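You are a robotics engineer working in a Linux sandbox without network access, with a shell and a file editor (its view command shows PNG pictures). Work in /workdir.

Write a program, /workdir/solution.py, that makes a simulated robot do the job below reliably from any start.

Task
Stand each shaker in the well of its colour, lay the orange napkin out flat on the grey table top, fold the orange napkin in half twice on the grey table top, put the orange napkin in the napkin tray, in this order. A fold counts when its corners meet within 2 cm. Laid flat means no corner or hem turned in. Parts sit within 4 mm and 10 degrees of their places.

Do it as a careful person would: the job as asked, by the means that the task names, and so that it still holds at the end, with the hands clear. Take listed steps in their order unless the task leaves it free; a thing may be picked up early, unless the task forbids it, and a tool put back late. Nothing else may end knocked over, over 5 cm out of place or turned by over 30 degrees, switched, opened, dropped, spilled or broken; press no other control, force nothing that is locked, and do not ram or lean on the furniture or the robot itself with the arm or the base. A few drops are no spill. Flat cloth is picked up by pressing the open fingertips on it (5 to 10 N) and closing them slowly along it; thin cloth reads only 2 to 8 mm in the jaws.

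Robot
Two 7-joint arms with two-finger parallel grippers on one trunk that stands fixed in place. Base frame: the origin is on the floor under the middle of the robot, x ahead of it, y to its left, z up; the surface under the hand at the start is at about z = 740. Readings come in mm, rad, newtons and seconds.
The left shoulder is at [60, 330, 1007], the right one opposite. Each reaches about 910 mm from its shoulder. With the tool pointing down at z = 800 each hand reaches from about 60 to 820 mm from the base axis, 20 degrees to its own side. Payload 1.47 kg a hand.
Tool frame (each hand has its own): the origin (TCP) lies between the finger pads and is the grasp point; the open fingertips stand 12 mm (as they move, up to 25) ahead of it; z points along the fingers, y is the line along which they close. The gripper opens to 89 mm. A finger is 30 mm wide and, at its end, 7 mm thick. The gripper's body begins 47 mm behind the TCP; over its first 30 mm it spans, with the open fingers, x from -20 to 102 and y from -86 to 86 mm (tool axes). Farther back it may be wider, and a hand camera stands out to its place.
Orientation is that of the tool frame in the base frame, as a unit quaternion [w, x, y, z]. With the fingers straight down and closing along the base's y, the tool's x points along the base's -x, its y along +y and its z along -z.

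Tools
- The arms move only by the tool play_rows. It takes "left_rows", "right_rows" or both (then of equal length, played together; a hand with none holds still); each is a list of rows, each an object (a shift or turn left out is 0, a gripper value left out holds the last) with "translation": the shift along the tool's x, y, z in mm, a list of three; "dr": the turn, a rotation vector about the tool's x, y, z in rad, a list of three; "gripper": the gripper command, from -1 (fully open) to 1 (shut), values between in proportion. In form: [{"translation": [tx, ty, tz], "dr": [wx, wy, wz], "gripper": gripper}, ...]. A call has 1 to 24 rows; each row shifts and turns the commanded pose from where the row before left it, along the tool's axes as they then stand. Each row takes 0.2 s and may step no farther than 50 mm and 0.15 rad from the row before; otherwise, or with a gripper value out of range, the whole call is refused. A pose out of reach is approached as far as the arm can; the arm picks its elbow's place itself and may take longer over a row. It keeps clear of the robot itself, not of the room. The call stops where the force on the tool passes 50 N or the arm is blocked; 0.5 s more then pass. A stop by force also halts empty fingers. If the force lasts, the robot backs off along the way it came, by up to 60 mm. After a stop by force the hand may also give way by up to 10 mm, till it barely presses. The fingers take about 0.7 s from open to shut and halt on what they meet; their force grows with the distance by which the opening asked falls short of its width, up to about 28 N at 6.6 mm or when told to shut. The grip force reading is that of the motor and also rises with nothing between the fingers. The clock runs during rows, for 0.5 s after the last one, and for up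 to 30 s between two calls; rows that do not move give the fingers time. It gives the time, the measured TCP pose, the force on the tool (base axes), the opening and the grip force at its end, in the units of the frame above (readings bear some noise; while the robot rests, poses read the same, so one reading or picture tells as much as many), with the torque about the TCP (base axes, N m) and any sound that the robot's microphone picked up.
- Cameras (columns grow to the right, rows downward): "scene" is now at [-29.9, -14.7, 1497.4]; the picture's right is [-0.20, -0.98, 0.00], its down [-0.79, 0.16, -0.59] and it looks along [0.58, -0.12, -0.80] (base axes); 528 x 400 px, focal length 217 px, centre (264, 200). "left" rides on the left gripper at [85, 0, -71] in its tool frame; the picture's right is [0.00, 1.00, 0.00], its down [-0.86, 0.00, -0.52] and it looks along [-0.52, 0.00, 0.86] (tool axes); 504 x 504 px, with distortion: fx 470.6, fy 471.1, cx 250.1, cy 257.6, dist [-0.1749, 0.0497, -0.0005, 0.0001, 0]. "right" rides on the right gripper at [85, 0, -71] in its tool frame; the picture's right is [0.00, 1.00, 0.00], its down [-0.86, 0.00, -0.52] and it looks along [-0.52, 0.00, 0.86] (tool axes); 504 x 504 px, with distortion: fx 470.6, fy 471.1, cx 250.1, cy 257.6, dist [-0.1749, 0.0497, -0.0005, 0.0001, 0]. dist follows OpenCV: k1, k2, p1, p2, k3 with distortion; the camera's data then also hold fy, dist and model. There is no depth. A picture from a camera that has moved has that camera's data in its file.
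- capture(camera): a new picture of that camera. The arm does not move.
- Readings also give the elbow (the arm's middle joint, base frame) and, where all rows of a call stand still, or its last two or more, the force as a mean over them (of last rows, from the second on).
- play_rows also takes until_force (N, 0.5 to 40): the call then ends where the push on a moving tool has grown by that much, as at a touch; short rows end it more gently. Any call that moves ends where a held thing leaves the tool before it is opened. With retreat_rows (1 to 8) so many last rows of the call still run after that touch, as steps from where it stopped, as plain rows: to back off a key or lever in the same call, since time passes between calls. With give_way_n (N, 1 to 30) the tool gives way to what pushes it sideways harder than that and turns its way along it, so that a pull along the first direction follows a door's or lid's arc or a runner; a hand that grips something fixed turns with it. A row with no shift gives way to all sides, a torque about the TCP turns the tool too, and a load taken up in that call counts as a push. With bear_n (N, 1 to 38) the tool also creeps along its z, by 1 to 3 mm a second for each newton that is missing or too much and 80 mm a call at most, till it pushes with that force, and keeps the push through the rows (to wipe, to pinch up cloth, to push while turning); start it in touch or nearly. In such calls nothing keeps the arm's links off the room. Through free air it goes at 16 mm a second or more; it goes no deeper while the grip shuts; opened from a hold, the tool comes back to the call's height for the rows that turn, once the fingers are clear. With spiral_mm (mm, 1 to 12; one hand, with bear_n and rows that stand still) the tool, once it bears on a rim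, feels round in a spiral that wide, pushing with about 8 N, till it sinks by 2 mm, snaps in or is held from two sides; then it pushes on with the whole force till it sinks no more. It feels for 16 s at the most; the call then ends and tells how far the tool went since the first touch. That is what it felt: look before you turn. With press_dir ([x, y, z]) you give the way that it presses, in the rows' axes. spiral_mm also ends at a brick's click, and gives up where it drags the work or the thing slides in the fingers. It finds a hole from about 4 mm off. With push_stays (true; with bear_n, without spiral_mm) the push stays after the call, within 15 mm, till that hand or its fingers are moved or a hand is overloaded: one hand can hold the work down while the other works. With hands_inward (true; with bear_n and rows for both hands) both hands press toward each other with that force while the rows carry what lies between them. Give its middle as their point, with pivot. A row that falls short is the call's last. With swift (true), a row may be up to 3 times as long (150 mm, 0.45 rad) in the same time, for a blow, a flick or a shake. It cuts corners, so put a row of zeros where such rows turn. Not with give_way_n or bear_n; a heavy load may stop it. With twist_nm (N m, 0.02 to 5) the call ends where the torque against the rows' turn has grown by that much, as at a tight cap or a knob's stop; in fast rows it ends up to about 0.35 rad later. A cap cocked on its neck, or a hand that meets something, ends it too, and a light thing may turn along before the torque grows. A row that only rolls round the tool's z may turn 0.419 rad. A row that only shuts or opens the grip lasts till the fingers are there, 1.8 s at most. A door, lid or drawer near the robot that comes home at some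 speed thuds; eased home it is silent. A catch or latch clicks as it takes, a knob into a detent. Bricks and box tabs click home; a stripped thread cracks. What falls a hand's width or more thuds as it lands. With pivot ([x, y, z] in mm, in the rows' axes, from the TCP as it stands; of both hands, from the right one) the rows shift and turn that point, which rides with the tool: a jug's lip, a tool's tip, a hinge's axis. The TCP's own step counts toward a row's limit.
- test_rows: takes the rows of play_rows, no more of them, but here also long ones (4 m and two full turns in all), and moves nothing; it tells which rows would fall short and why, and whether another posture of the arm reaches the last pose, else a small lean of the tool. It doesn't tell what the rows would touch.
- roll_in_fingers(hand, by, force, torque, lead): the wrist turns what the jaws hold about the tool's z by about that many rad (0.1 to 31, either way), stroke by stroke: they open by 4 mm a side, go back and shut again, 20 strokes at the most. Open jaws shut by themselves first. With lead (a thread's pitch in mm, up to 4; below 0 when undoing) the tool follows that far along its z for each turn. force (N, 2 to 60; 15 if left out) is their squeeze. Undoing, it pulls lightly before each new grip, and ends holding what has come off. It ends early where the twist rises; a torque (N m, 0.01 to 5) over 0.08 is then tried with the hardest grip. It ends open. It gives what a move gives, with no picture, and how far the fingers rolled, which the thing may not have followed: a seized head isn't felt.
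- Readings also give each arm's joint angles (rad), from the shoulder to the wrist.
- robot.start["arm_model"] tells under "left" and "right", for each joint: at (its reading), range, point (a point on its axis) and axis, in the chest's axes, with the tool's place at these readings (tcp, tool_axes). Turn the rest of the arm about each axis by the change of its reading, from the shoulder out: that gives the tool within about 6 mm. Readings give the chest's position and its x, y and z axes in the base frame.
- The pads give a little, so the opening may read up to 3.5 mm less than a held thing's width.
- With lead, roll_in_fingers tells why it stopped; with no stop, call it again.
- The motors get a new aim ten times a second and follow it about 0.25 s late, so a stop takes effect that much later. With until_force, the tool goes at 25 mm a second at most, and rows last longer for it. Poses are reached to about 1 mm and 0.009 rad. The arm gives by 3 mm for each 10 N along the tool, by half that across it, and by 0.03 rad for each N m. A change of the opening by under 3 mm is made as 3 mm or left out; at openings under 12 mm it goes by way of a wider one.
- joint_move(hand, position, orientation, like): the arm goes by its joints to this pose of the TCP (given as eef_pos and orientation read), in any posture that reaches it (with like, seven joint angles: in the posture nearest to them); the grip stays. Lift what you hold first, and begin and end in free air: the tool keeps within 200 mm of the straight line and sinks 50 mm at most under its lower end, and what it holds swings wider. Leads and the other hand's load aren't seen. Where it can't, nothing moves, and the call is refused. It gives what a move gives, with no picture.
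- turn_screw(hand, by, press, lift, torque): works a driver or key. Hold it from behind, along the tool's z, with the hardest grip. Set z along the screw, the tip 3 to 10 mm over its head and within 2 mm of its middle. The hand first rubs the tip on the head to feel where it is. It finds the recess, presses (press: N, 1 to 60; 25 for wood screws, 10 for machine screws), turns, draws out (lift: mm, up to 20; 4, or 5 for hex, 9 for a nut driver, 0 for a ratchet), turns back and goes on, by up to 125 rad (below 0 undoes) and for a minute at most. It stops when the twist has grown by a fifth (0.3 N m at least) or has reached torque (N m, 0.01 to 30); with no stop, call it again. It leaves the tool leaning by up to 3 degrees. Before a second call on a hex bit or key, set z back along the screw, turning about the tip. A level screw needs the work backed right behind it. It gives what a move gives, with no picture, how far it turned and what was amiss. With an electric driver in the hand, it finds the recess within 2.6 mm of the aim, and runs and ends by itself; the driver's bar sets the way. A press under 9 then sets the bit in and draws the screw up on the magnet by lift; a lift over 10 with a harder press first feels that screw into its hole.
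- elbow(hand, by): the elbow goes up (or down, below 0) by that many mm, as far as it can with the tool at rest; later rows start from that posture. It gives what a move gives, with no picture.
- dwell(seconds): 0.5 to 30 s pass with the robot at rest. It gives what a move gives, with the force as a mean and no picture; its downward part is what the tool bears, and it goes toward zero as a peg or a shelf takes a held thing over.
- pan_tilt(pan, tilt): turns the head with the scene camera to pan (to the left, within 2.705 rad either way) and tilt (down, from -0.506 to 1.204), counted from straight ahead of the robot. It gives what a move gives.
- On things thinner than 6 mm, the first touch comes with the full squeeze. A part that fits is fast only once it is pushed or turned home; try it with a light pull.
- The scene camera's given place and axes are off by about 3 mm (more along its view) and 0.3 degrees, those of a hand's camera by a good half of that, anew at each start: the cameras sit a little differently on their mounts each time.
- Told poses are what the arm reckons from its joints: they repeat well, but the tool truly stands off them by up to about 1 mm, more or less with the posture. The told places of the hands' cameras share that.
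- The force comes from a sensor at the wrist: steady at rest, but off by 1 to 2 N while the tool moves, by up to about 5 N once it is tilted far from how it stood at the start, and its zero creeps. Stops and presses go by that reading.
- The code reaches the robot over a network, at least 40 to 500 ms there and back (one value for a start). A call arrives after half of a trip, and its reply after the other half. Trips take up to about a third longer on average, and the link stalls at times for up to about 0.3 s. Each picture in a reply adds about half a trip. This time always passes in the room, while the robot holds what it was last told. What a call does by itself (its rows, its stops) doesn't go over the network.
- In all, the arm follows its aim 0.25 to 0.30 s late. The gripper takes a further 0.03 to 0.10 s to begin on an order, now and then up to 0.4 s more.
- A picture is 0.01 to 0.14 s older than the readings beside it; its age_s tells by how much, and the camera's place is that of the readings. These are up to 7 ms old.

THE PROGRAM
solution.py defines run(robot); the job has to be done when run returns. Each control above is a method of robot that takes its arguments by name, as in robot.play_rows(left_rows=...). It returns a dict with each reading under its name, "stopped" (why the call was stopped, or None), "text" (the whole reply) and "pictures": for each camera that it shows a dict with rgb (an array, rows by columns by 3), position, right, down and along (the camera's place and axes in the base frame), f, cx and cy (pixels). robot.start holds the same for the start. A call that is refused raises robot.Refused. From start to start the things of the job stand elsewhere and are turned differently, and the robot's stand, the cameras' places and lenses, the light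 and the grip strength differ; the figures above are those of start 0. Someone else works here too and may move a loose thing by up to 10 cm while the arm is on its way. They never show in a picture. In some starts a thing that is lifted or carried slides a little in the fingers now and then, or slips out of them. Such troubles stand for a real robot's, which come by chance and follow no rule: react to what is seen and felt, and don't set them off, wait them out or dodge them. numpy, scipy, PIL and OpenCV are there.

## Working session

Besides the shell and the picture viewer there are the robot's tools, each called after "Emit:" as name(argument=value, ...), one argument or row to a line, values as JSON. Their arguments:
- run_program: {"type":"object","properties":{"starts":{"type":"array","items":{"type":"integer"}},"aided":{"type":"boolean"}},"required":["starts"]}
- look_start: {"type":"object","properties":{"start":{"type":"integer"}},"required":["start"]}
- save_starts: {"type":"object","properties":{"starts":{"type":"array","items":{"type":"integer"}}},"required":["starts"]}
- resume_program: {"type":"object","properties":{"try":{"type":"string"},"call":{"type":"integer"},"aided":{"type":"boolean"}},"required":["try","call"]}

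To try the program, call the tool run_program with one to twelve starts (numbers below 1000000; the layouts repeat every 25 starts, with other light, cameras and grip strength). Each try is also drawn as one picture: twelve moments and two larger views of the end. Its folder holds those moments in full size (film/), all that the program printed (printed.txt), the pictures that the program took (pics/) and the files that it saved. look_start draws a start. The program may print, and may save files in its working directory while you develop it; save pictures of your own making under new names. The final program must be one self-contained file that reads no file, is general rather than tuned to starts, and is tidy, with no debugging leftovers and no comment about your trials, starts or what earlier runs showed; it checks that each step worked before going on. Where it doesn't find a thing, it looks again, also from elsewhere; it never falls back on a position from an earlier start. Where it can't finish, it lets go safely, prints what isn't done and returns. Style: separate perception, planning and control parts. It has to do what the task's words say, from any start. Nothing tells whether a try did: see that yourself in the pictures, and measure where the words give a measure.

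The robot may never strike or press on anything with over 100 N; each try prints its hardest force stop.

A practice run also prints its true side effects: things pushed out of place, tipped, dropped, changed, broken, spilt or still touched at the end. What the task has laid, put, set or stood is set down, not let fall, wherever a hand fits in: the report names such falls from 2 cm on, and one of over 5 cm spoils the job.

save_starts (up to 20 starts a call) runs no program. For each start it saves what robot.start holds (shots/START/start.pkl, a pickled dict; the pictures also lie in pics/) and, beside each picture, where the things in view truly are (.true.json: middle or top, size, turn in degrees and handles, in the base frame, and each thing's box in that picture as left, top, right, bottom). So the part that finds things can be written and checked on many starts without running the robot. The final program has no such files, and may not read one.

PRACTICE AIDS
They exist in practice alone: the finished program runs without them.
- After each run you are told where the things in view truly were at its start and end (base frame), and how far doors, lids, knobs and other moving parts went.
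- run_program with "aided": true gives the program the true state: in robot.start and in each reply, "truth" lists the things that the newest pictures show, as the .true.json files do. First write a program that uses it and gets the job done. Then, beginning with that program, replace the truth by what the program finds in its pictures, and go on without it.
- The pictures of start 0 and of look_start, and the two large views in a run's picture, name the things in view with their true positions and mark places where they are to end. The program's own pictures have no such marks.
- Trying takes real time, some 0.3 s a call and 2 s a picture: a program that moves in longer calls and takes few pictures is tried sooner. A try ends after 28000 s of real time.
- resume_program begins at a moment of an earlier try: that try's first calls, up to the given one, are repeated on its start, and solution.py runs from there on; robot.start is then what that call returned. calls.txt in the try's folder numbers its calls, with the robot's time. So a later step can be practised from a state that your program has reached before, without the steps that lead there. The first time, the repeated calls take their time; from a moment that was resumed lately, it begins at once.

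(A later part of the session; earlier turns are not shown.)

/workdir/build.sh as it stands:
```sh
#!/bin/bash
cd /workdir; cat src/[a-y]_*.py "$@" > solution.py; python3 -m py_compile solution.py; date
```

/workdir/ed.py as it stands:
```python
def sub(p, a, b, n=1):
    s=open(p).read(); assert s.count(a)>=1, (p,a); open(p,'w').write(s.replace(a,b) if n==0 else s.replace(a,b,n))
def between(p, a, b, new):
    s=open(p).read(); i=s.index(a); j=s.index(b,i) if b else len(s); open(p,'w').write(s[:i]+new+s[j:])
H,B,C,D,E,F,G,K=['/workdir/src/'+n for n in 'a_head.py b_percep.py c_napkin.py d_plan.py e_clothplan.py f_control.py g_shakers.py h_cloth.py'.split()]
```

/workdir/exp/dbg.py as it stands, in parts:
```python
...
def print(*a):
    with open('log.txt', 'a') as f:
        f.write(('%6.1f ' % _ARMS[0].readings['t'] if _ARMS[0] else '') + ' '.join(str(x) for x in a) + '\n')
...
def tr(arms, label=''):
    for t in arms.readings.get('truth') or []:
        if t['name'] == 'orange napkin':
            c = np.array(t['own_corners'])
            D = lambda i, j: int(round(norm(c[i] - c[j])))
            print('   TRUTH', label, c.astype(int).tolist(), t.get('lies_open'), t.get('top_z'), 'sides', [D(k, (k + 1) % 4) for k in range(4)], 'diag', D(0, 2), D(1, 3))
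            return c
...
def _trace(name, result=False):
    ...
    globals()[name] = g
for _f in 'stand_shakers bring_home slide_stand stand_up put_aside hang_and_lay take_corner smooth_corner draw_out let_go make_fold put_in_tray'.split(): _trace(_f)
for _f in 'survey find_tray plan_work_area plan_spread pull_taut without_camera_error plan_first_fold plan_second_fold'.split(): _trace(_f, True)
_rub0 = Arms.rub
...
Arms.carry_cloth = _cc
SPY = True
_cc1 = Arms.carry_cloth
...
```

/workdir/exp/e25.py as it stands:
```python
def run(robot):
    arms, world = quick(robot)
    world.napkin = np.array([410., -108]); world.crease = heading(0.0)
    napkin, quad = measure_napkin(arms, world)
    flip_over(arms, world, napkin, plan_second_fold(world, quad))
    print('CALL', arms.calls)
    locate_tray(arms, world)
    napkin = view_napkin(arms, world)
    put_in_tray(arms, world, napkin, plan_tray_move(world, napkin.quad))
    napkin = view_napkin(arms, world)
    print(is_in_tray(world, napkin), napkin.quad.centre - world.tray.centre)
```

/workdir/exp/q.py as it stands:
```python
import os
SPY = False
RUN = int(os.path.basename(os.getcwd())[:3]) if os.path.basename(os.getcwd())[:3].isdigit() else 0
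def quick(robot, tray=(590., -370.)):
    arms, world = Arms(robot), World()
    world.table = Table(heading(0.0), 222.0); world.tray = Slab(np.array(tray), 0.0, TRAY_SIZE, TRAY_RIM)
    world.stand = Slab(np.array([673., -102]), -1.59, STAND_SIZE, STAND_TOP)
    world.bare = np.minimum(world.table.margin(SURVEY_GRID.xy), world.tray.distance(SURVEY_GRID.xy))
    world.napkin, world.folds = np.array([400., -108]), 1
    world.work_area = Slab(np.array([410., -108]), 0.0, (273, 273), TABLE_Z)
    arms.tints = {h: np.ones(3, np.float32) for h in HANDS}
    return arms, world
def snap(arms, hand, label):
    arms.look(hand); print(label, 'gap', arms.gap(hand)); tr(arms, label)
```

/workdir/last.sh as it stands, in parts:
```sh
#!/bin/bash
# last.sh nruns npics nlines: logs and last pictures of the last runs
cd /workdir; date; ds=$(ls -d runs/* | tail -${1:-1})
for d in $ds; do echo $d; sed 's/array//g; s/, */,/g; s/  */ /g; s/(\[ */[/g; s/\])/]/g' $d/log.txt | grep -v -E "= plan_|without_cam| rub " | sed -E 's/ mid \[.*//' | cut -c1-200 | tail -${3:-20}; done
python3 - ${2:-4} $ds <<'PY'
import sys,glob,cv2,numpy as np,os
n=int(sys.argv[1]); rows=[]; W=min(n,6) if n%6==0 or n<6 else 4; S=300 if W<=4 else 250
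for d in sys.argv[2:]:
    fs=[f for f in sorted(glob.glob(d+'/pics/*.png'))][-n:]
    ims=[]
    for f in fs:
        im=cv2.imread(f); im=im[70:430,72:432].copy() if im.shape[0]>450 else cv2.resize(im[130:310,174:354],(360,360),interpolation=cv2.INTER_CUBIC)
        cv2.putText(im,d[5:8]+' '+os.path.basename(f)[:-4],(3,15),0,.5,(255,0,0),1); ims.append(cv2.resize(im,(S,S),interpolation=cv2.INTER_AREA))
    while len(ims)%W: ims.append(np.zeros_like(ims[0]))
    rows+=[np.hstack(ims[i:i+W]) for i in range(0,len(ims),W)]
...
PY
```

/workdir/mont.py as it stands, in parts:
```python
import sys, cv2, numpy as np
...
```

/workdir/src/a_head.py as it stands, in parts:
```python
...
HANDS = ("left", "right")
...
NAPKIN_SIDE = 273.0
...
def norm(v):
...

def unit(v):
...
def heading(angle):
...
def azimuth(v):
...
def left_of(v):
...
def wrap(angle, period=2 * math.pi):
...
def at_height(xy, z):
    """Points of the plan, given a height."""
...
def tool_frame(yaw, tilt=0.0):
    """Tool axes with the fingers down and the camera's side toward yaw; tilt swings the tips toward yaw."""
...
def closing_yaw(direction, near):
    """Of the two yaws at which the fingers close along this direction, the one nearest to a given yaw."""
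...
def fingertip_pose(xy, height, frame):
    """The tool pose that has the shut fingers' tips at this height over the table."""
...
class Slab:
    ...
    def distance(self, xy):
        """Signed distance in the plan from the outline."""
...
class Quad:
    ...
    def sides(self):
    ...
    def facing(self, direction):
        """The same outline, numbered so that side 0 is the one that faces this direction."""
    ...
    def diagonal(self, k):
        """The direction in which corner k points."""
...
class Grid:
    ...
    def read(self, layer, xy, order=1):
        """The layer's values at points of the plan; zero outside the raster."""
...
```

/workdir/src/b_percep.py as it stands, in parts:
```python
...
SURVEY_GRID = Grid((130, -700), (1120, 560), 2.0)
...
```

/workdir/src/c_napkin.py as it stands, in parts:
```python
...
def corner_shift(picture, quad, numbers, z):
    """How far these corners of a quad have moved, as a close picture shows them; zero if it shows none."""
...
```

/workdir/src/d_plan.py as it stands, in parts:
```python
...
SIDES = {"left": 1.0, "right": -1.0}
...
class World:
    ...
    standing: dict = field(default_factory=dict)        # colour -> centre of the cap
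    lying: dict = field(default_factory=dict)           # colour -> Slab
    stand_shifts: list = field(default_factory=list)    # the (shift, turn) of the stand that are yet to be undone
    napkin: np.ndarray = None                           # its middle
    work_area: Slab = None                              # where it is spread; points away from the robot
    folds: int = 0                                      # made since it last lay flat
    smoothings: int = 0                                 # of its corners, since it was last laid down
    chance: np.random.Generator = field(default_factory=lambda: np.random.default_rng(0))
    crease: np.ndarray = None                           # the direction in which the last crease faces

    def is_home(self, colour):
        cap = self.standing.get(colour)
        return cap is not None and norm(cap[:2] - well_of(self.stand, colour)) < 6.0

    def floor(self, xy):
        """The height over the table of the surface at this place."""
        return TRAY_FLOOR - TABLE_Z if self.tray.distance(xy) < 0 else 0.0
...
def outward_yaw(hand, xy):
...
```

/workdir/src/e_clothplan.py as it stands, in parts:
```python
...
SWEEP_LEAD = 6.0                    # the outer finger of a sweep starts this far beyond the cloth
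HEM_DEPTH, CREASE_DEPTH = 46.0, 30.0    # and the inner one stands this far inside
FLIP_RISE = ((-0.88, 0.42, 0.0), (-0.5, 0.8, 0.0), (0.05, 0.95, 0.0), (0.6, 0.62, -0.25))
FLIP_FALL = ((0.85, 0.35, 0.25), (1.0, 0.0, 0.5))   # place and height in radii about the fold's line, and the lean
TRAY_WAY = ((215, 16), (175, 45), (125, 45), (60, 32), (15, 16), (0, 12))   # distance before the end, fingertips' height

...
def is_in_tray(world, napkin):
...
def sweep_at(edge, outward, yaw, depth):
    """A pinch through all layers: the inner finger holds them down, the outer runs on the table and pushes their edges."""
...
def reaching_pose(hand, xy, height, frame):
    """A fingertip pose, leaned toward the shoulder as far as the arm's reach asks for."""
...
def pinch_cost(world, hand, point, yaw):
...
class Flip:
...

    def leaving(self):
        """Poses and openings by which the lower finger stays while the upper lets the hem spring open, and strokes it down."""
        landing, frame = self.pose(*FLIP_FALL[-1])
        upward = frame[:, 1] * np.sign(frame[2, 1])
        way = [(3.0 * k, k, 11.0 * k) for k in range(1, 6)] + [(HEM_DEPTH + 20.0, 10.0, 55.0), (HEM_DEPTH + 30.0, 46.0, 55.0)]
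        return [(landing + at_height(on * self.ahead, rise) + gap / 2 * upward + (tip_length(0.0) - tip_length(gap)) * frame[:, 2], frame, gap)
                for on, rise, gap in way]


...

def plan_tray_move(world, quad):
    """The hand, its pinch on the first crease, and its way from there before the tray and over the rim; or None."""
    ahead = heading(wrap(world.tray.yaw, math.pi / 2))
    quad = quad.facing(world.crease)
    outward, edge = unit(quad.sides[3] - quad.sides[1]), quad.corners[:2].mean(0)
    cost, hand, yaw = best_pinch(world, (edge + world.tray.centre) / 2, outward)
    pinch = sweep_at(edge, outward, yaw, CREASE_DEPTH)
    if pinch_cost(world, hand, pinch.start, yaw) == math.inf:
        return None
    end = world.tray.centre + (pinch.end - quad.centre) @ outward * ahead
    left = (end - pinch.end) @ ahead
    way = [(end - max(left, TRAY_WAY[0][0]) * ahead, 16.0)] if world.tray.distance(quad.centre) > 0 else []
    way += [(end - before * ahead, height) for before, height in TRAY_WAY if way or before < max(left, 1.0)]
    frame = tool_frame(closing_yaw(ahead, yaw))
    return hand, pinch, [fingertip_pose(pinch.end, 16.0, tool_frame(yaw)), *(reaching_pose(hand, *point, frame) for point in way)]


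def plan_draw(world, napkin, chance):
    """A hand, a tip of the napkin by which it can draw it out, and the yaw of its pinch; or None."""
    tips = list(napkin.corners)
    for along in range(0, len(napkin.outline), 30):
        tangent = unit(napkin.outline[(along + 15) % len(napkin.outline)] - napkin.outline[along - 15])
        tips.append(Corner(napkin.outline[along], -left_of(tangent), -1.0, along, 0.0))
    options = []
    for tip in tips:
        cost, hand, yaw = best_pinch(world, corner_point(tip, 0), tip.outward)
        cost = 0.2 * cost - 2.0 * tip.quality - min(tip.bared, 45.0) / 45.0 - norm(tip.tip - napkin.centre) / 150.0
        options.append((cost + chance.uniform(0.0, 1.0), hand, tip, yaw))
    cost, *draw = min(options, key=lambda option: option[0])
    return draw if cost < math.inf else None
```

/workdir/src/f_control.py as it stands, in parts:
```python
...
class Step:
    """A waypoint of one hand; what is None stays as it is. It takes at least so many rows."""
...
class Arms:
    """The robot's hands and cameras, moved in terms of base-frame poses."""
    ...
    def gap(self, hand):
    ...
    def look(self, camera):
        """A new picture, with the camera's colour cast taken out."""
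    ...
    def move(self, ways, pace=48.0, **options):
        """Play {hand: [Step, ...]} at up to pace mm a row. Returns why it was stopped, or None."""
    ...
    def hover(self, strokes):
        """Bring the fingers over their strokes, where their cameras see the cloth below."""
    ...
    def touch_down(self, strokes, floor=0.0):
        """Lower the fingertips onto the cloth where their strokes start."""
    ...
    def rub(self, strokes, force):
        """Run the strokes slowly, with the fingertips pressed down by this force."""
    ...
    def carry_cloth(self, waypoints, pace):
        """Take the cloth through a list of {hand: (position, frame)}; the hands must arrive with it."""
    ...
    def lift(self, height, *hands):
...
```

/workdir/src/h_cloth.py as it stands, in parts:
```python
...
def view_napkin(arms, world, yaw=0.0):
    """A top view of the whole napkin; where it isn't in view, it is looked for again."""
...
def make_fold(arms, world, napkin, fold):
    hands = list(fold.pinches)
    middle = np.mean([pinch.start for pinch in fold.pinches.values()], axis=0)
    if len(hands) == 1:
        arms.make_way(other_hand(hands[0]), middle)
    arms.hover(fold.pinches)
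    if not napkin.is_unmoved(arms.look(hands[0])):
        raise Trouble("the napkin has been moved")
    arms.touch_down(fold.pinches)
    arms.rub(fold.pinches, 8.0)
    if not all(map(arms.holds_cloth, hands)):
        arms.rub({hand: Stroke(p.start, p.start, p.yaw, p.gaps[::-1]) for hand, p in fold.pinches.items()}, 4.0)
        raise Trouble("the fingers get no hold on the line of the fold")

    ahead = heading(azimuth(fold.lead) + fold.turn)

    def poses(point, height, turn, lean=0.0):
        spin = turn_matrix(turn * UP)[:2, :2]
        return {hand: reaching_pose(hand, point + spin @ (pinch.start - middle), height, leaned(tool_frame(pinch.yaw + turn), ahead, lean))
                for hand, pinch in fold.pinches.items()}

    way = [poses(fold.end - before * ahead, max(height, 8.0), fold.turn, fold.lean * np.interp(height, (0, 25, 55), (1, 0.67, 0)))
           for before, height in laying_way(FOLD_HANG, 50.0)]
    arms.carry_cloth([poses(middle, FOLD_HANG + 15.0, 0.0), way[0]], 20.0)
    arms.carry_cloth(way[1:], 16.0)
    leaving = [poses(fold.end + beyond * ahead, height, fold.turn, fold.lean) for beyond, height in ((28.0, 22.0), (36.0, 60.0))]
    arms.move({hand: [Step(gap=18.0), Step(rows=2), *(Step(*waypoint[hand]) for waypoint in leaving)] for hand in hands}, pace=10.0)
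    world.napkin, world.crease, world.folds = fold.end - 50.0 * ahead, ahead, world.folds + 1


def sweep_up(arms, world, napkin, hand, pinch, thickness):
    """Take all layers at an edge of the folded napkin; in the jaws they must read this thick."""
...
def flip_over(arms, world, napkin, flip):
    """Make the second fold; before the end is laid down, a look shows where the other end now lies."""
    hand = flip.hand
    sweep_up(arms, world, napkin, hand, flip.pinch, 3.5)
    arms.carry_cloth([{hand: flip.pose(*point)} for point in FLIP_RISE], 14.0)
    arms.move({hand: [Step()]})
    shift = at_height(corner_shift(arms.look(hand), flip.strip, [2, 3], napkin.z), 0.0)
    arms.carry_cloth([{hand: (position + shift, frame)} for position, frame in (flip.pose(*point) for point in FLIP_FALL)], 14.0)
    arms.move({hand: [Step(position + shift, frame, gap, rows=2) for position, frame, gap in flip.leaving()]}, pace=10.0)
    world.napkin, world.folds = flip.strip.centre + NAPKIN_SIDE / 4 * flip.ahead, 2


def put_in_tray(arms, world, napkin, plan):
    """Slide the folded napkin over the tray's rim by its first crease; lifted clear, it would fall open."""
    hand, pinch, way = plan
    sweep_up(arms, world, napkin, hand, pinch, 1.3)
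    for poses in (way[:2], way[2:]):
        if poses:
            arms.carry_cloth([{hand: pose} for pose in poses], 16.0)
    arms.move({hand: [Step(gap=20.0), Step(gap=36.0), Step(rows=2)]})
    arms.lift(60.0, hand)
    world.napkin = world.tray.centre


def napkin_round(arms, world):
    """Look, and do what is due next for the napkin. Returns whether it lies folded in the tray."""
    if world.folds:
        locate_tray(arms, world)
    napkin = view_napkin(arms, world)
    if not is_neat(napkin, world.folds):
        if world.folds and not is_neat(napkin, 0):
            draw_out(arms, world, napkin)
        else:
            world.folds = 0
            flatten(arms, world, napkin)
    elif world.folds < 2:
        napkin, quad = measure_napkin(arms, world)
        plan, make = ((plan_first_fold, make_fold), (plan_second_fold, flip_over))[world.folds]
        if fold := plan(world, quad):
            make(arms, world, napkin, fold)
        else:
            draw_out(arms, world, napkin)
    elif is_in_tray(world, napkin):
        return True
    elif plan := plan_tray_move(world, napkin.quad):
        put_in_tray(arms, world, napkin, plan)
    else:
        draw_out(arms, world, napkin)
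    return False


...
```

View /workdir/m0.png

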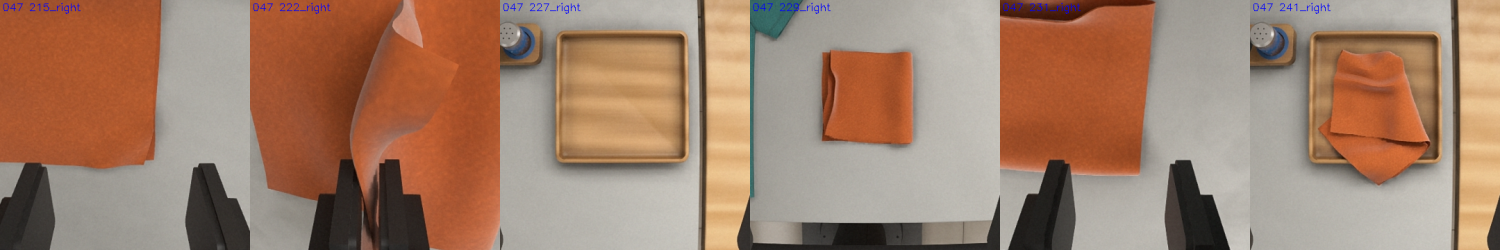

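```bash
cd /workdir && python3 - <<'E'
s=open('exp/dbg.py').read()
s=s.replace("make_fold put_in_tray'.split(): _trace(_f)","make_fold flip_over put_in_tray'.split(): _trace(_f)").replace("plan_first_fold plan_second_fold'","corner_shift'")
s=s[:s.index('SPY = True')]+"""import os
RUN = int(os.path.basename(os.getcwd())[:3]) if os.path.basename(os.getcwd())[:3].isdigit() else 0
def snap(arms, hand, label):
    arms.look(hand); print(label, 'gap', arms.gap(hand)); tr(arms, label)
"""
open('exp/dbg.py','w').write(s)
E
grep 'n0345c' runs/047*/log.txt; grep n0327 runs/047*/log.txt; python3 mont.py m1.png 2 1.5 runs/047_start2/n0345c.png runs/047_start2/pics/222_right.png; cat offl.py | head -30
```

```text
 345.1    n0345c.png area 0.188 cut len [ 56.6 131.6 148.7 146.8] gaps [ 4.8  4.5  2.6 15.5] rag 77.0 rum 814 mid [432.1 -29.2] [([485, 34], 0.98), ([352, 33], 0.98)]
 327.8    n0327.png area 0.503  len [137.4 276.  133.9 271.9] gaps [6.7 1.  0.3 0.2] rag 5.5 rum 0 mid [ 410.7 -107.2] [([349, -245], 0.75), ([479, -244], 1.0), ([480, 34], 0.75), ([344, 28], 1.0)]
import json, glob, cv2, numpy as np, os, time
for _f in sorted(glob.glob('/workdir/src/[a-y]_*.py')): exec(compile(open(_f).read(), _f, 'exec'))
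np.set_printoptions(suppress=True, precision=1, linewidth=250, legacy='1.25')
def loadpic(f,gap=89,tint=None):
    f=f[:-4] if f.endswith('.png') else f
    d=json.load(open(f+'.json')); d['rgb']=cv2.imread(f+'.png')[...,::-1]
    tool=None
    if 'scene' not in f:
        C=np.array([[0,1,0],[-0.856,0,-0.517],[-0.517,0,0.856]]); A=np.array([d['right'],d['down'],d['along']])
        R=A.T@C; tool=(np.array(d['position'])-R@CAMERA_IN_TOOL,R)
    p=Picture(d,tool,gap)
    p.rgb/= (p.table_tint() if tint is None else tint).astype(np.float32)
    return p
def truth(s):
    T={}
    for c in ('scene','left','right'):
        for th in json.load(open(f'/workdir/shots/{s%25}/pics/000_{c}.true.json'))['things']:
            T[th['name']+('_top' if 'top' in th else '')]=th
    return T
NAMES=dict(zip(COLOURS,['paprika shaker','garlic shaker','parsley shaker','pepper shaker','sea salt shaker']))
def save(f,im):
    im=np.asarray(im)
    if im.dtype!=np.uint8: im=(np.clip(im,0,1)*255).astype(np.uint8)
    if im.ndim==3: im=im[...,::-1]
    cv2.imwrite(f,im[::-1,::-1])
def draw_napkin(n, label=''):
    im=(np.clip(n.colours,0,1)*255).astype(np.uint8)[::-1,::-1,::-1].copy()
    def px(p):
        c=(np.array(p[:2])-n.grid.low)/n.grid.step
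        return int(round((n.grid.shape[1]-1-c[1]))),int(round((n.grid.shape[0]-1-c[0])))
```

View /workdir/m1.png

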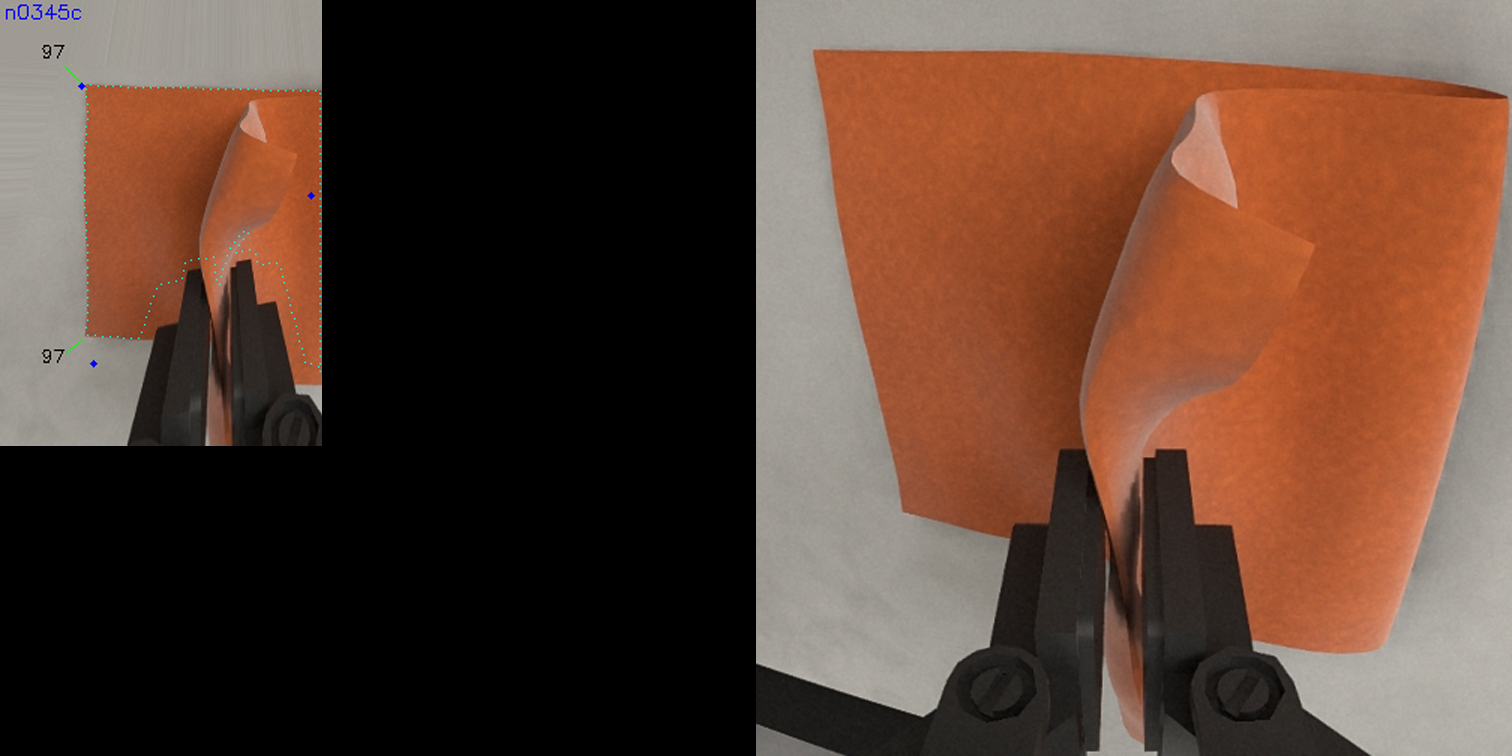

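```bash
cd /workdir && python3 - <<'E'
from ed import *
between(E,'def plan_tray_move','def plan_draw','''def sliding_way(start, facing, lane, tray, ahead):
    """The folded napkin's way as (middle, facing): to a lane before the tray, along it, and round to face the tray."""
    bend = tray.centre - lane * ahead
    turn = wrap(azimuth(ahead) - azimuth(facing))
    back = unit(start - bend) * min(norm(start - bend), 70.0)
    return [(start, facing)] + [(bend + (1 - share) ** 2 * back, heading(azimuth(facing) + share * turn)) for share in (0.0, 0.33, 0.66, 1.0)]


def plan_tray_move(world, quad):
    """The hand, its pinch on the last crease, and its ways from there before the tray and over the rim; or None."""
    tray, ahead = world.tray, heading(wrap(world.tray.yaw, math.pi / 2))
    quad = quad.facing(world.crease)
    outward, edge = unit(quad.sides[3] - quad.sides[1]), quad.corners[:2].mean(0)
    way = [(quad.centre, outward)]
    if tray.distance(quad.centre) > 0:
        def room(way):
            middles = np.vstack([np.linspace(a, b, 8) for (a, _), (b, _) in zip(way, way[1:])])
            return SURVEY_GRID.read(world.bare, middles).min()
        ways = [sliding_way(quad.centre, outward, lane, tray, ahead) for lane in np.arange(TRAY_WAY[0][0], 340.0, 15.0)]
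        way = max(ways, key=lambda way: min(room(way), 100.0))
    left = (tray.centre - way[-1][0]) @ ahead
    for hand in sorted(HANDS, key=lambda hand: -SIDES[hand] * (quad.centre + tray.centre)[1]):
        last_yaw = closing_yaw(ahead, outward_yaw(hand, tray.centre) + wrap(azimuth(ahead) - azimuth(outward)) / 2)
        pinch = sweep_at(edge, outward, last_yaw + azimuth(outward) - azimuth(ahead), CREASE_DEPTH)
        if pinch_cost(world, hand, pinch.start, pinch.yaw) < math.inf:
            def pose(middle, facing, height):
                return reaching_pose(hand, middle + norm(pinch.end - quad.centre) * facing, height,
                                     tool_frame(last_yaw + azimuth(facing) - azimuth(ahead)))
            return hand, pinch, ([pose(*point, 16.0) for point in way],
                                 [pose(tray.centre - before * ahead, ahead, height) for before, height in TRAY_WAY if before < max(left, 1.0)])
    return None


''')
sub(E,'TRAY_WAY = ((215, 16), (175, 45), (125, 45), (60, 32), (15, 16), (0, 12))','TRAY_WAY = ((205, 20), (185, 42), (125, 45), (60, 32), (15, 16), (0, 12))')
between(K,'def put_in_tray','def napkin_round','''def put_in_tray(arms, world, napkin, plan):
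    """Slide the folded napkin over the tray's rim by its last crease; lifted clear, it would fall open."""
    hand, pinch, ways = plan
    sweep_up(arms, world, napkin, hand, pinch, 1.3)
    for way in ways:
        arms.carry_cloth([{hand: pose} for pose in way], 16.0)
    arms.move({hand: [Step(gap=20.0), Step(gap=36.0), Step(rows=2)]})
    arms.lift(60.0, hand)
    world.napkin, world.crease = world.tray.centre, heading(wrap(world.tray.yaw, math.pi / 2))


''')
sub(K,'''    shift = at_height(corner_shift(arms.look(hand), flip.strip, [2, 3], napkin.z), 0.0)
''','''    shift = flip.correction(corner_shift(arms.look(hand), flip.strip, [2, 3], napkin.z))
''')
sub(K,"world.napkin, world.folds = flip.strip.centre + NAPKIN_SIDE / 4 * flip.ahead, 2","world.napkin, world.crease, world.folds = flip.strip.centre + NAPKIN_SIDE / 4 * flip.ahead, -flip.ahead, 2")
sub(E,'    def leaving(self):','''    def correction(self, shift):
        """How to move the landing for a seen shift of the other end; sideways, the slanted view is off by a few mm."""
        sideways = shift @ left_of(self.ahead)
        return at_height(shift - np.clip(sideways, -6.0, 6.0) * left_of(self.ahead), 0.0)

    def leaving(self):''')
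E
cat >> exp/dbg.py <<'E'
_cc1 = Arms.carry_cloth
def _cc2(self, waypoints, pace):
    _cc1(self, waypoints, pace)
    if SPY and inspect.stack()[1].function in ('put_in_tray',):
        self.look(list(waypoints[0])[0]); tr(self, 'carried')
Arms.carry_cloth = _cc2
SPY = False
E
echo "SPY = True" >> exp/e25.py; ./build.sh exp/dbg.py exp/q.py exp/e25.py
```

```text
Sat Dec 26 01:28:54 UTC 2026
```

Emit:
resume_program(
  try="030_start2",
  call=165,
  aided=true,
)

```text
start 2: the program ran to its end; ended at 393 s after 32 calls; force stops 0; side effects: none; picture: runs/048_start2/film.png
truly, at the start (base frame, mm): cruet stand middle [673.0, -102.0, 751.0], turned -91.0 degrees; paprika shaker middle [475.0, 7.0, 772.0], turned -10.0 degrees; garlic shaker middle [466.0, -67.0, 772.0], turned 72.0 degrees; parsley shaker middle [473.0, -139.0, 772.0], turned -88.0 degrees; pepper shaker middle [772.0, -175.0, 772.0], turned 21.0 degrees; sea salt shaker middle [578.0, -206.0, 772.0], turned -91.0 degrees; orange napkin middle [344.0, -351.0, 756.0], its own corners [[287.0, -282.0, 742.0], [277.0, -430.0, 743.0], [402.0, -436.0, 741.0], [391.0, -257.0, 741.0]], 36% lying open; grey table top top [580.0, 175.0, 740.0], turned 90.0 degrees; napkin tray top [590.0, -370.0, 745.0], turned -90.0 degrees; napkin tray middle [590.0, -370.0, 752.0], turned -90.0 degrees; teal t-shirt middle [491.0, 310.0, 742.0], its own corners (two of the hem, then the upper outer ends) [[259.0, 144.0, 742.0], [259.0, 477.0, 742.0], [606.0, 563.0, 743.0], [606.0, 58.0, 743.0]], the middle of its top edge [694.0, 310.0, 742.0], 100% lying open
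truly, at the end (base frame, mm): cruet stand middle [673.0, -102.0, 751.0], turned -91.0 degrees; paprika shaker middle [675.0, 10.0, 780.0], turned 11.0 degrees; garlic shaker middle [674.0, -47.0, 780.0], turned 94.0 degrees; parsley shaker middle [673.0, -103.0, 780.0], turned -43.0 degrees; pepper shaker middle [673.0, -158.0, 780.0], turned 75.0 degrees; sea salt shaker middle [671.0, -214.0, 780.0], turned -34.0 degrees; orange napkin middle [563.0, -366.0, 750.0], its own corners [[495.0, -423.0, 770.0], [500.0, -412.0, 770.0], [518.0, -434.0, 754.0], [496.0, -423.0, 768.0]], 26% lying open; grey table top top [580.0, 175.0, 740.0], turned 90.0 degrees; napkin tray top [590.0, -370.0, 745.0], turned -90.0 degrees; napkin tray middle [590.0, -370.0, 752.0], turned -90.0 degrees; teal t-shirt middle [491.0, 310.0, 742.0], its own corners (two of the hem, then the upper outer ends) [[259.0, 144.0, 742.0], [259.0, 477.0, 742.0], [606.0, 563.0, 743.0], [606.0, 58.0, 743.0]], the middle of its top edge [694.0, 310.0, 742.0], 100% lying open
```

```bash
cd /workdir && ./last.sh 1 6 50; tail -5 $(ls -d runs/* | tail -1)/printed.txt; grep rub $(ls -d runs/* | tail -1)/log.txt
```

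```text
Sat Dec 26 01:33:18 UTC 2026
runs/048_start2
 323.1 n0323.png area 0.505 len [137.3 277. 134.6 271.5] gaps [7.1 0.5 0.2 0.3] rag 5.4 rum 0
 323.1 TRUTH [[345,28,741],[348,-241,746],[349,-248,741],[346,25,741]] 0.5 754.0 sides [269,9,273,3] diag 276 266
 327.8 n0327.png area 0.503 len [137. 276.4 134.4 271.9] gaps [6.9 0.7 0.3 0.3] rag 5.3 rum 0
 327.8 TRUTH [[345,28,741],[348,-241,746],[349,-248,741],[346,25,741]] 0.5 754.0 sides [269,9,273,3] diag 276 266
 327.8 > flip_over call 4 []
 343.9 carry ('r',[-1.4,0.4,-5.4],6.4)
 345.0 n0345c.png area 0.186 cut len [ 27. 129.9 153.5 174.4] gaps [ 0.3 4.5 1.7 20. ] rag 82.7 rum 976
 345.0 = corner_shift [4.9 4.9]
 347.9 carry ('r',[1. ,-0.6,0.5],6.0)
 352.8 CALL 14
 356.5 = find_tray Slab(centre=[590.,-367.],yaw=0.0,size=(196.0,196.0),top=764.0)
 360.3 n0360.png area 0.250 len [138. 135.3 134.5 134.5] gaps [4.6 1.4 0.9 2. ] rag 3.0 rum 1412
 360.3 TRUTH [[347,35,742],[351,28,747],[351,26,754],[348,32,741]] 0.27 760.0 sides [9,7,15,3] diag 16 8
 360.3 > put_in_tray call 18 []
 379.3 carry ('r',[0.1,-0.8,-4.5],2.0)
 379.3 TRUTH carried [[263,-389,742],[273,-384,751],[293,-402,753],[266,-389,741]] 0.26 768.0 sides [14,27,32,3] diag 34 13
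 384.2 carry ('r',[-0.5,-0.5,-0.9],2.0)
 384.2 TRUTH carried [[495,-423,770],[500,-412,770],[520,-430,756],[496,-423,768]] 0.26 778.0 sides [12,30,28,2] diag 29 12
 392.3 n0392.png area 0.266 len [144.5 135.8 135.3 147.8] gaps [9.7 3.3 4.1 0.8] rag 10.0 rum 2851
 392.3 TRUTH [[495,-423,770],[500,-412,770],[518,-434,754],[496,-423,768]] 0.26 772.0 sides [12,33,28,2] diag 30 12
 392.3 False [-23.8 5.4]
 340.0    rub ('r', (52.0, 0.0), array([ 413.2, -201.4,  765.6]), 7.2, array([-0.6, -1.8, 10.2]))
 371.5    rub ('r', (36.0, 0.0), array([413.2, -70.1, 766.5]), 2.4, array([-0.9, -1.6,  9.2]))
```

View /workdir/m0.png

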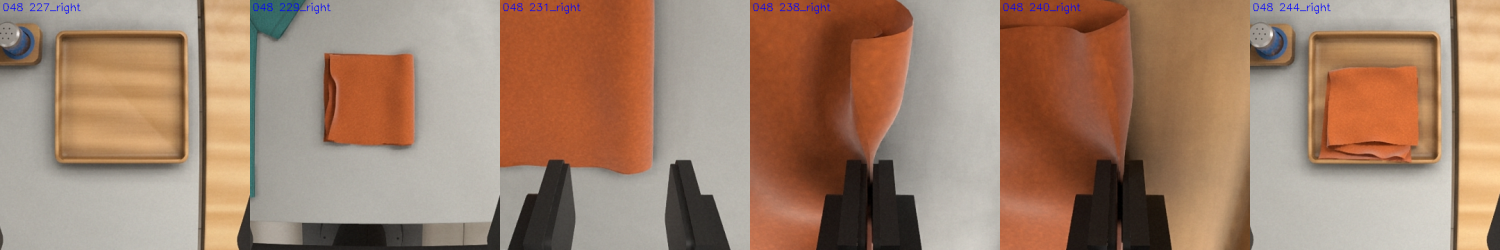

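```bash
cd /workdir && python3 - <<'E'
from ed import *
between(E,'def sliding_way','def plan_draw','''def plan_tray_move(world, napkin):
    """The hand, its pinch on the closed corner, and its ways from there before the tray and over the rim; or None.

    All layers hang together at that corner alone, so it leads, along the tray's diagonal.
    """
    tray, quad = world.tray, napkin.quad
    outward = max(map(quad.diagonal, range(4)), key=lambda way: way @ world.closed)
    reach = ((napkin.outline - quad.centre) @ outward).max()
    ahead = heading(azimuth(outward) + wrap(tray.yaw + math.pi / 4 - azimuth(outward), math.pi / 2))
    middles, left = [quad.centre], (tray.centre - quad.centre) @ ahead
    if tray.distance(quad.centre) > 0:
        def room(run):
            way = np.vstack([np.linspace(end, tray.centre - run * ahead, 8) for end in (quad.centre, tray.centre - TRAY_WAY[0][0] * ahead)])
            return min(SURVEY_GRID.read(world.bare, way).min(), 100.0) + run / 100
        left = max(np.arange(TRAY_WAY[0][0], max(left, TRAY_WAY[0][0]) + 1, 10.0), key=room)
        middles.append(tray.centre - left * ahead)
    for hand in sorted(HANDS, key=lambda hand: -SIDES[hand] * (quad.centre + tray.centre)[1]):
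        pinch = sweep_at(quad.centre + reach * outward, outward, closing_yaw(outward, outward_yaw(hand, tray.centre)), CORNER_DEPTH)
        if pinch_cost(world, hand, pinch.start, pinch.yaw) < math.inf:
            frame, lead = tool_frame(closing_yaw(ahead, pinch.yaw)), (reach - CORNER_DEPTH + 6.0) * ahead
            before_tray = [fingertip_pose(pinch.end, 16.0, tool_frame(pinch.yaw))]
            before_tray += [reaching_pose(hand, middle + lead, 16.0, frame) for middle in middles[1:]]
            over_rim = [reaching_pose(hand, tray.centre - before * ahead + lead, height, frame)
                        for before, height in TRAY_WAY if before < max(left, 1.0)]
            return hand, pinch, (before_tray, over_rim)
    return None


''')
sub(E,'HEM_DEPTH, CREASE_DEPTH','HEM_DEPTH, CORNER_DEPTH')
sub(E,'TRAY_WAY = ((205, 20), (185, 42), (125, 45), (60, 32), (15, 16), (0, 12))','TRAY_WAY = ((255, 20), (235, 42), (110, 45), (50, 32), (10, 16), (0, 12))')
sub(D,'crease: np.ndarray = None                           # the direction in which the last crease faces','closed: np.ndarray = None                           # the direction in which its first crease, later its closed corner, faces')
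sub(K,'world.napkin, world.crease, world.folds = fold.end','world.napkin, world.closed, world.folds = fold.end')
sub(K,"world.napkin, world.crease, world.folds = flip.strip.centre + NAPKIN_SIDE / 4 * flip.ahead, -flip.ahead, 2","world.napkin, world.closed, world.folds = flip.strip.centre + NAPKIN_SIDE / 4 * flip.ahead, unit(world.closed - flip.ahead), 2")
sub(K,"    world.napkin, world.crease = world.tray.centre, heading(wrap(world.tray.yaw, math.pi / 2))","    world.napkin = world.tray.centre")
sub(K,"by its last crease;","by its closed corner;")
sub(K,"plan_tray_move(world, napkin.quad)","plan_tray_move(world, napkin)")
sub(K,"[Step(gap=20.0), Step(gap=36.0), Step(rows=2)]","[Step(gap=24.0), Step(rows=2)]")
E
cat > exp/e26.py <<'E'
def run(robot):
    global TRAY_WAY
    arms, world = quick(robot)
    world.napkin = np.array([410., -35]); world.closed = heading(-0.78); world.folds = 2
    if RUN % 2 == 0: TRAY_WAY = ((255, 20), (235, 32), (110, 33), (50, 28), (10, 16), (0, 12))
    for _ in range(2):
        napkin = view_napkin(arms, world)
        put_in_tray(arms, world, napkin, plan_tray_move(world, napkin))
    napkin = view_napkin(arms, world)
    print(is_in_tray(world, napkin), napkin.quad.centre - world.tray.centre)
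SPY = True
E
./build.sh exp/dbg.py exp/q.py exp/e26.py; sed -n 178,184p runs/048*/calls.txt
```

```text
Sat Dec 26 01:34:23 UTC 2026
178 347.9 s play_rows
179 352.8 s play_rows
180 356.5 s play_rows
181 357.1 s capture
182 360.3 s play_rows
183 360.6 s capture
184 363.5 s play_rows
```

Emit:
resume_program(
  try="048_start2",
  call=182,
  aided=true,
)

```text
start 2: the program crashed; ended at 377 s after 8 calls; force stops 0; side effects: table napkin is still touched; picture: runs/049_start2/film.png
truly, at the start (base frame, mm): cruet stand middle [673.0, -102.0, 751.0], turned -91.0 degrees; paprika shaker middle [475.0, 7.0, 772.0], turned -10.0 degrees; garlic shaker middle [466.0, -67.0, 772.0], turned 72.0 degrees; parsley shaker middle [473.0, -139.0, 772.0], turned -88.0 degrees; pepper shaker middle [772.0, -175.0, 772.0], turned 21.0 degrees; sea salt shaker middle [578.0, -206.0, 772.0], turned -91.0 degrees; orange napkin middle [344.0, -351.0, 756.0], its own corners [[287.0, -282.0, 742.0], [277.0, -430.0, 743.0], [402.0, -436.0, 741.0], [391.0, -257.0, 741.0]], 36% lying open; grey table top top [580.0, 175.0, 740.0], turned 90.0 degrees; napkin tray top [590.0, -370.0, 745.0], turned -90.0 degrees; napkin tray middle [590.0, -370.0, 752.0], turned -90.0 degrees; teal t-shirt middle [491.0, 310.0, 742.0], its own corners (two of the hem, then the upper outer ends) [[259.0, 144.0, 742.0], [259.0, 477.0, 742.0], [606.0, 563.0, 743.0], [606.0, 58.0, 743.0]], the middle of its top edge [694.0, 310.0, 742.0], 100% lying open
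truly, at the end (base frame, mm): cruet stand middle [673.0, -102.0, 751.0], turned -91.0 degrees; paprika shaker middle [675.0, 10.0, 780.0], turned 11.0 degrees; garlic shaker middle [674.0, -47.0, 780.0], turned 94.0 degrees; orange napkin middle [407.0, -34.0, 743.0], its own corners [[344.0, 32.0, 742.0], [347.0, 25.0, 746.0], [346.0, 23.0, 753.0], [345.0, 30.0, 741.0]], 25% lying open; grey table top top [580.0, 175.0, 740.0], turned 90.0 degrees; napkin tray top [590.0, -370.0, 745.0], turned -90.0 degrees; napkin tray middle [590.0, -370.0, 752.0], turned -90.0 degrees; teal t-shirt middle [491.0, 310.0, 742.0], its own corners (two of the hem, then the upper outer ends) [[259.0, 144.0, 742.0], [259.0, 477.0, 742.0], [606.0, 563.0, 743.0], [606.0, 58.0, 743.0]], the middle of its top edge [694.0, 310.0, 742.0], 100% lying open
Traceback (most recent call last):
  File "solution.py", line 2174, in run
    put_in_tray(arms, world, napkin, plan_tray_move(world, napkin))
    ~~~~~~~~~~~^^^^^^^^^^^^^^^^^^^^^^^^^^^^^^^^^^^^^^^^^^^^^^^^^^^^
  File "solution.py", line 2126, in g
    r = f(*a, **k)
  File "solution.py", line 2015, in put_in_tray
    sweep_up(arms, world, napkin, hand, pinch, 1.3)
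    ~~~~~~~~^^^^^^^^^^^^^^^^^^^^^^^^^^^^^^^^^^^^^^^
  File "solution.py", line 1997, in sweep_up
    raise Trouble("the fingers do not hold all layers of the napkin")
<run_path>.Trouble: the fingers do not hold all layers of the napkin
```

Emit:
resume_program(
  try="048_start2",
  call=182,
  aided=true,
)

```text
start 2: the program crashed; ended at 377 s after 8 calls; force stops 0; side effects: table napkin is still touched; picture: runs/050_start2/film.png
truly, at the start (base frame, mm): cruet stand middle [673.0, -102.0, 751.0], turned -91.0 degrees; paprika shaker middle [475.0, 7.0, 772.0], turned -10.0 degrees; garlic shaker middle [466.0, -67.0, 772.0], turned 72.0 degrees; parsley shaker middle [473.0, -139.0, 772.0], turned -88.0 degrees; pepper shaker middle [772.0, -175.0, 772.0], turned 21.0 degrees; sea salt shaker middle [578.0, -206.0, 772.0], turned -91.0 degrees; orange napkin middle [344.0, -351.0, 756.0], its own corners [[287.0, -282.0, 742.0], [277.0, -430.0, 743.0], [402.0, -436.0, 741.0], [391.0, -257.0, 741.0]], 36% lying open; grey table top top [580.0, 175.0, 740.0], turned 90.0 degrees; napkin tray top [590.0, -370.0, 745.0], turned -90.0 degrees; napkin tray middle [590.0, -370.0, 752.0], turned -90.0 degrees; teal t-shirt middle [491.0, 310.0, 742.0], its own corners (two of the hem, then the upper outer ends) [[259.0, 144.0, 742.0], [259.0, 477.0, 742.0], [606.0, 563.0, 743.0], [606.0, 58.0, 743.0]], the middle of its top edge [694.0, 310.0, 742.0], 100% lying open
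truly, at the end (base frame, mm): cruet stand middle [673.0, -102.0, 751.0], turned -91.0 degrees; paprika shaker middle [675.0, 10.0, 780.0], turned 11.0 degrees; garlic shaker middle [674.0, -47.0, 780.0], turned 94.0 degrees; orange napkin middle [405.0, -31.0, 743.0], its own corners [[342.0, 36.0, 742.0], [346.0, 29.0, 746.0], [344.0, 26.0, 753.0], [343.0, 34.0, 741.0]], 26% lying open; grey table top top [580.0, 175.0, 740.0], turned 90.0 degrees; napkin tray top [590.0, -370.0, 745.0], turned -90.0 degrees; napkin tray middle [590.0, -370.0, 752.0], turned -90.0 degrees; teal t-shirt middle [491.0, 310.0, 742.0], its own corners (two of the hem, then the upper outer ends) [[259.0, 144.0, 742.0], [259.0, 477.0, 742.0], [606.0, 563.0, 743.0], [606.0, 58.0, 743.0]], the middle of its top edge [694.0, 310.0, 742.0], 100% lying open
Traceback (most recent call last):
  File "solution.py", line 2174, in run
    put_in_tray(arms, world, napkin, plan_tray_move(world, napkin))
    ~~~~~~~~~~~^^^^^^^^^^^^^^^^^^^^^^^^^^^^^^^^^^^^^^^^^^^^^^^^^^^^
  File "solution.py", line 2126, in g
    r = f(*a, **k)
  File "solution.py", line 2015, in put_in_tray
    sweep_up(arms, world, napkin, hand, pinch, 1.3)
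    ~~~~~~~~^^^^^^^^^^^^^^^^^^^^^^^^^^^^^^^^^^^^^^^
  File "solution.py", line 1997, in sweep_up
    raise Trouble("the fingers do not hold all layers of the napkin")
<run_path>.Trouble: the fingers do not hold all layers of the napkin
```

```bash
cd /workdir && ./last.sh 2 6 50; tail -5 $(ls -d runs/* | tail -1)/printed.txt; grep rub $(ls -d runs/* | tail -1)/log.txt
```

```text
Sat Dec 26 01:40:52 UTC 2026
runs/049_start2
 361.9 n0361.png area 0.250 len [137.8 135.3 134.8 134.6] gaps [4.5 1.2 1.1 2.3] rag 3.2 rum 1421
 361.9 TRUTH [[347,35,742],[351,28,747],[351,26,754],[348,32,741]] 0.27 760.0 sides [9,7,15,3] diag 16 8
 361.9 > put_in_tray call 2 []
runs/050_start2
 361.8 n0361.png area 0.250 len [137.8 135.1 134.8 135. ] gaps [4.7 1.6 1. 2.3] rag 3.2 rum 1447
 361.8 TRUTH [[347,35,742],[351,28,747],[351,26,754],[348,32,741]] 0.27 760.0 sides [9,7,15,3] diag 16 8
 361.8 > put_in_tray call 2 []
    sweep_up(arms, world, napkin, hand, pinch, 1.3)
    ~~~~~~~~^^^^^^^^^^^^^^^^^^^^^^^^^^^^^^^^^^^^^^^
  File "solution.py", line 1997, in sweep_up
    raise Trouble("the fingers do not hold all layers of the napkin")
<run_path>.Trouble: the fingers do not hold all layers of the napkin
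 373.2    rub ('r', (36.0, 0.0), array([460.8, -77.2, 766.4]), 0.0, array([ 0.5, -1. ,  9.1]))
 376.9    rub ('r', (0.0, 36.0), array([471.4, -88.8, 766. ]), 36.0, array([-1. ,  1.6,  3.5]))
```

View /workdir/m0.png

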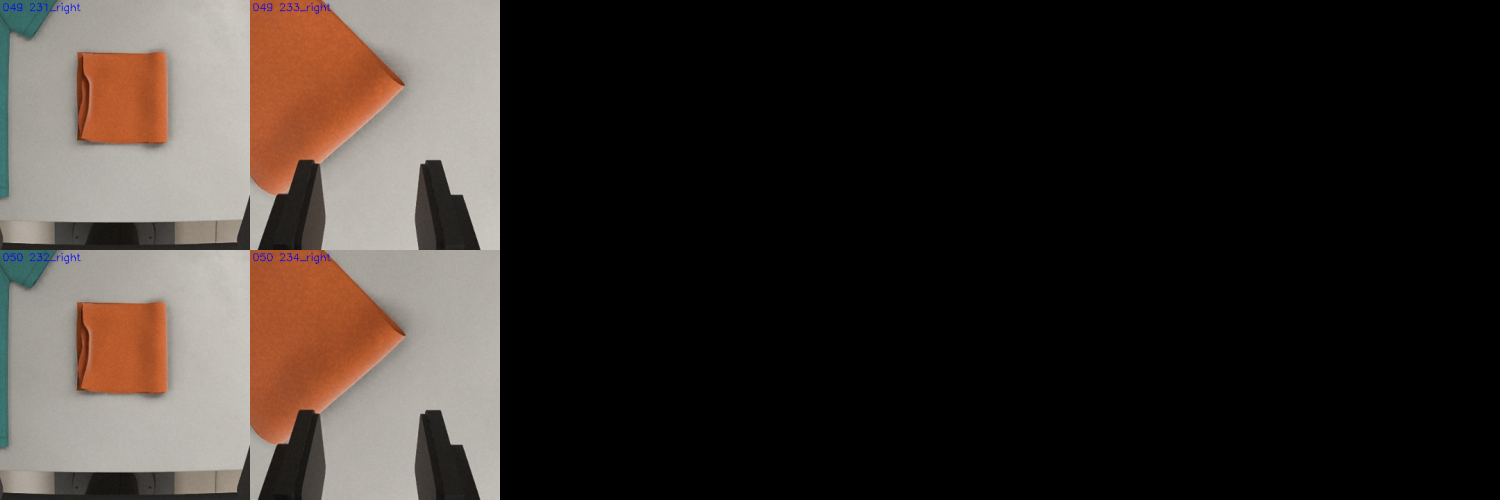

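```bash
cd /workdir && cat > exp/e27.py <<'E'
def run(robot):
    arms, world = quick(robot)
    world.napkin = np.array([410., -35]); world.closed = heading(-0.78); world.folds = 2
    h = 'right'
    for depth, lean, force in ((34, 0.085, 8.0), (42, 0.07, 8.0), (42, 0.035, 8.0), (50, 0.06, 8.0)):
        napkin = view_napkin(arms, world); quad = napkin.quad
        outward = max(map(quad.diagonal, range(4)), key=lambda way: way @ world.closed)
        reach = ((napkin.outline - quad.centre) @ outward).max()
        pinch = replace(sweep_at(quad.centre + reach * outward, outward, closing_yaw(outward, 0.0), depth), lean=lean)
        arms.hover({h: pinch}); arms.touch_down({h: pinch}); arms.rub({h: pinch}, force)
        snap(arms, h, 'pinched %s' % ((depth, lean, force),))
        arms.move({h: [Step(*fingertip_pose(pinch.end, 30.0, tool_frame(pinch.yaw)))]}, pace=12.0)
        snap(arms, h, 'lifted')
        arms.move({h: [Step(*fingertip_pose(pinch.end + 6 * outward, 10.0, tool_frame(pinch.yaw)))]}, pace=12.0)
        arms.move({h: [Step(gap=24.0), Step(rows=2)]}); arms.lift(60.0, h)
    napkin = view_napkin(arms, world)
E
./build.sh exp/dbg.py exp/q.py exp/e27.py
```

```text
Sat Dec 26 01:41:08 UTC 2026
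```

Emit:
resume_program(
  try="048_start2",
  call=182,
  aided=true,
)

```text
start 2: the program ran to its end; ended at 448 s after 50 calls; force stops 0; side effects: none; picture: runs/051_start2/film.png
truly, at the start (base frame, mm): cruet stand middle [673.0, -102.0, 751.0], turned -91.0 degrees; paprika shaker middle [475.0, 7.0, 772.0], turned -10.0 degrees; garlic shaker middle [466.0, -67.0, 772.0], turned 72.0 degrees; parsley shaker middle [473.0, -139.0, 772.0], turned -88.0 degrees; pepper shaker middle [772.0, -175.0, 772.0], turned 21.0 degrees; sea salt shaker middle [578.0, -206.0, 772.0], turned -91.0 degrees; orange napkin middle [344.0, -351.0, 756.0], its own corners [[287.0, -282.0, 742.0], [277.0, -430.0, 743.0], [402.0, -436.0, 741.0], [391.0, -257.0, 741.0]], 36% lying open; grey table top top [580.0, 175.0, 740.0], turned 90.0 degrees; napkin tray top [590.0, -370.0, 745.0], turned -90.0 degrees; napkin tray middle [590.0, -370.0, 752.0], turned -90.0 degrees; teal t-shirt middle [491.0, 310.0, 742.0], its own corners (two of the hem, then the upper outer ends) [[259.0, 144.0, 742.0], [259.0, 477.0, 742.0], [606.0, 563.0, 743.0], [606.0, 58.0, 743.0]], the middle of its top edge [694.0, 310.0, 742.0], 100% lying open
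truly, at the end (base frame, mm): cruet stand middle [673.0, -102.0, 751.0], turned -91.0 degrees; sea salt shaker middle [671.0, -214.0, 780.0], turned -34.0 degrees; orange napkin middle [403.0, -26.0, 743.0], its own corners [[348.0, 51.0, 742.0], [353.0, 42.0, 749.0], [353.0, 34.0, 753.0], [349.0, 48.0, 741.0]], 26% lying open; grey table top top [580.0, 175.0, 740.0], turned 90.0 degrees; napkin tray top [590.0, -370.0, 745.0], turned -90.0 degrees; teal t-shirt middle [491.0, 310.0, 742.0], its own corners (two of the hem, then the upper outer ends) [[259.0, 144.0, 742.0], [259.0, 477.0, 742.0], [606.0, 563.0, 743.0], [606.0, 58.0, 743.0]], the middle of its top edge [694.0, 310.0, 742.0], 100% lying open
```

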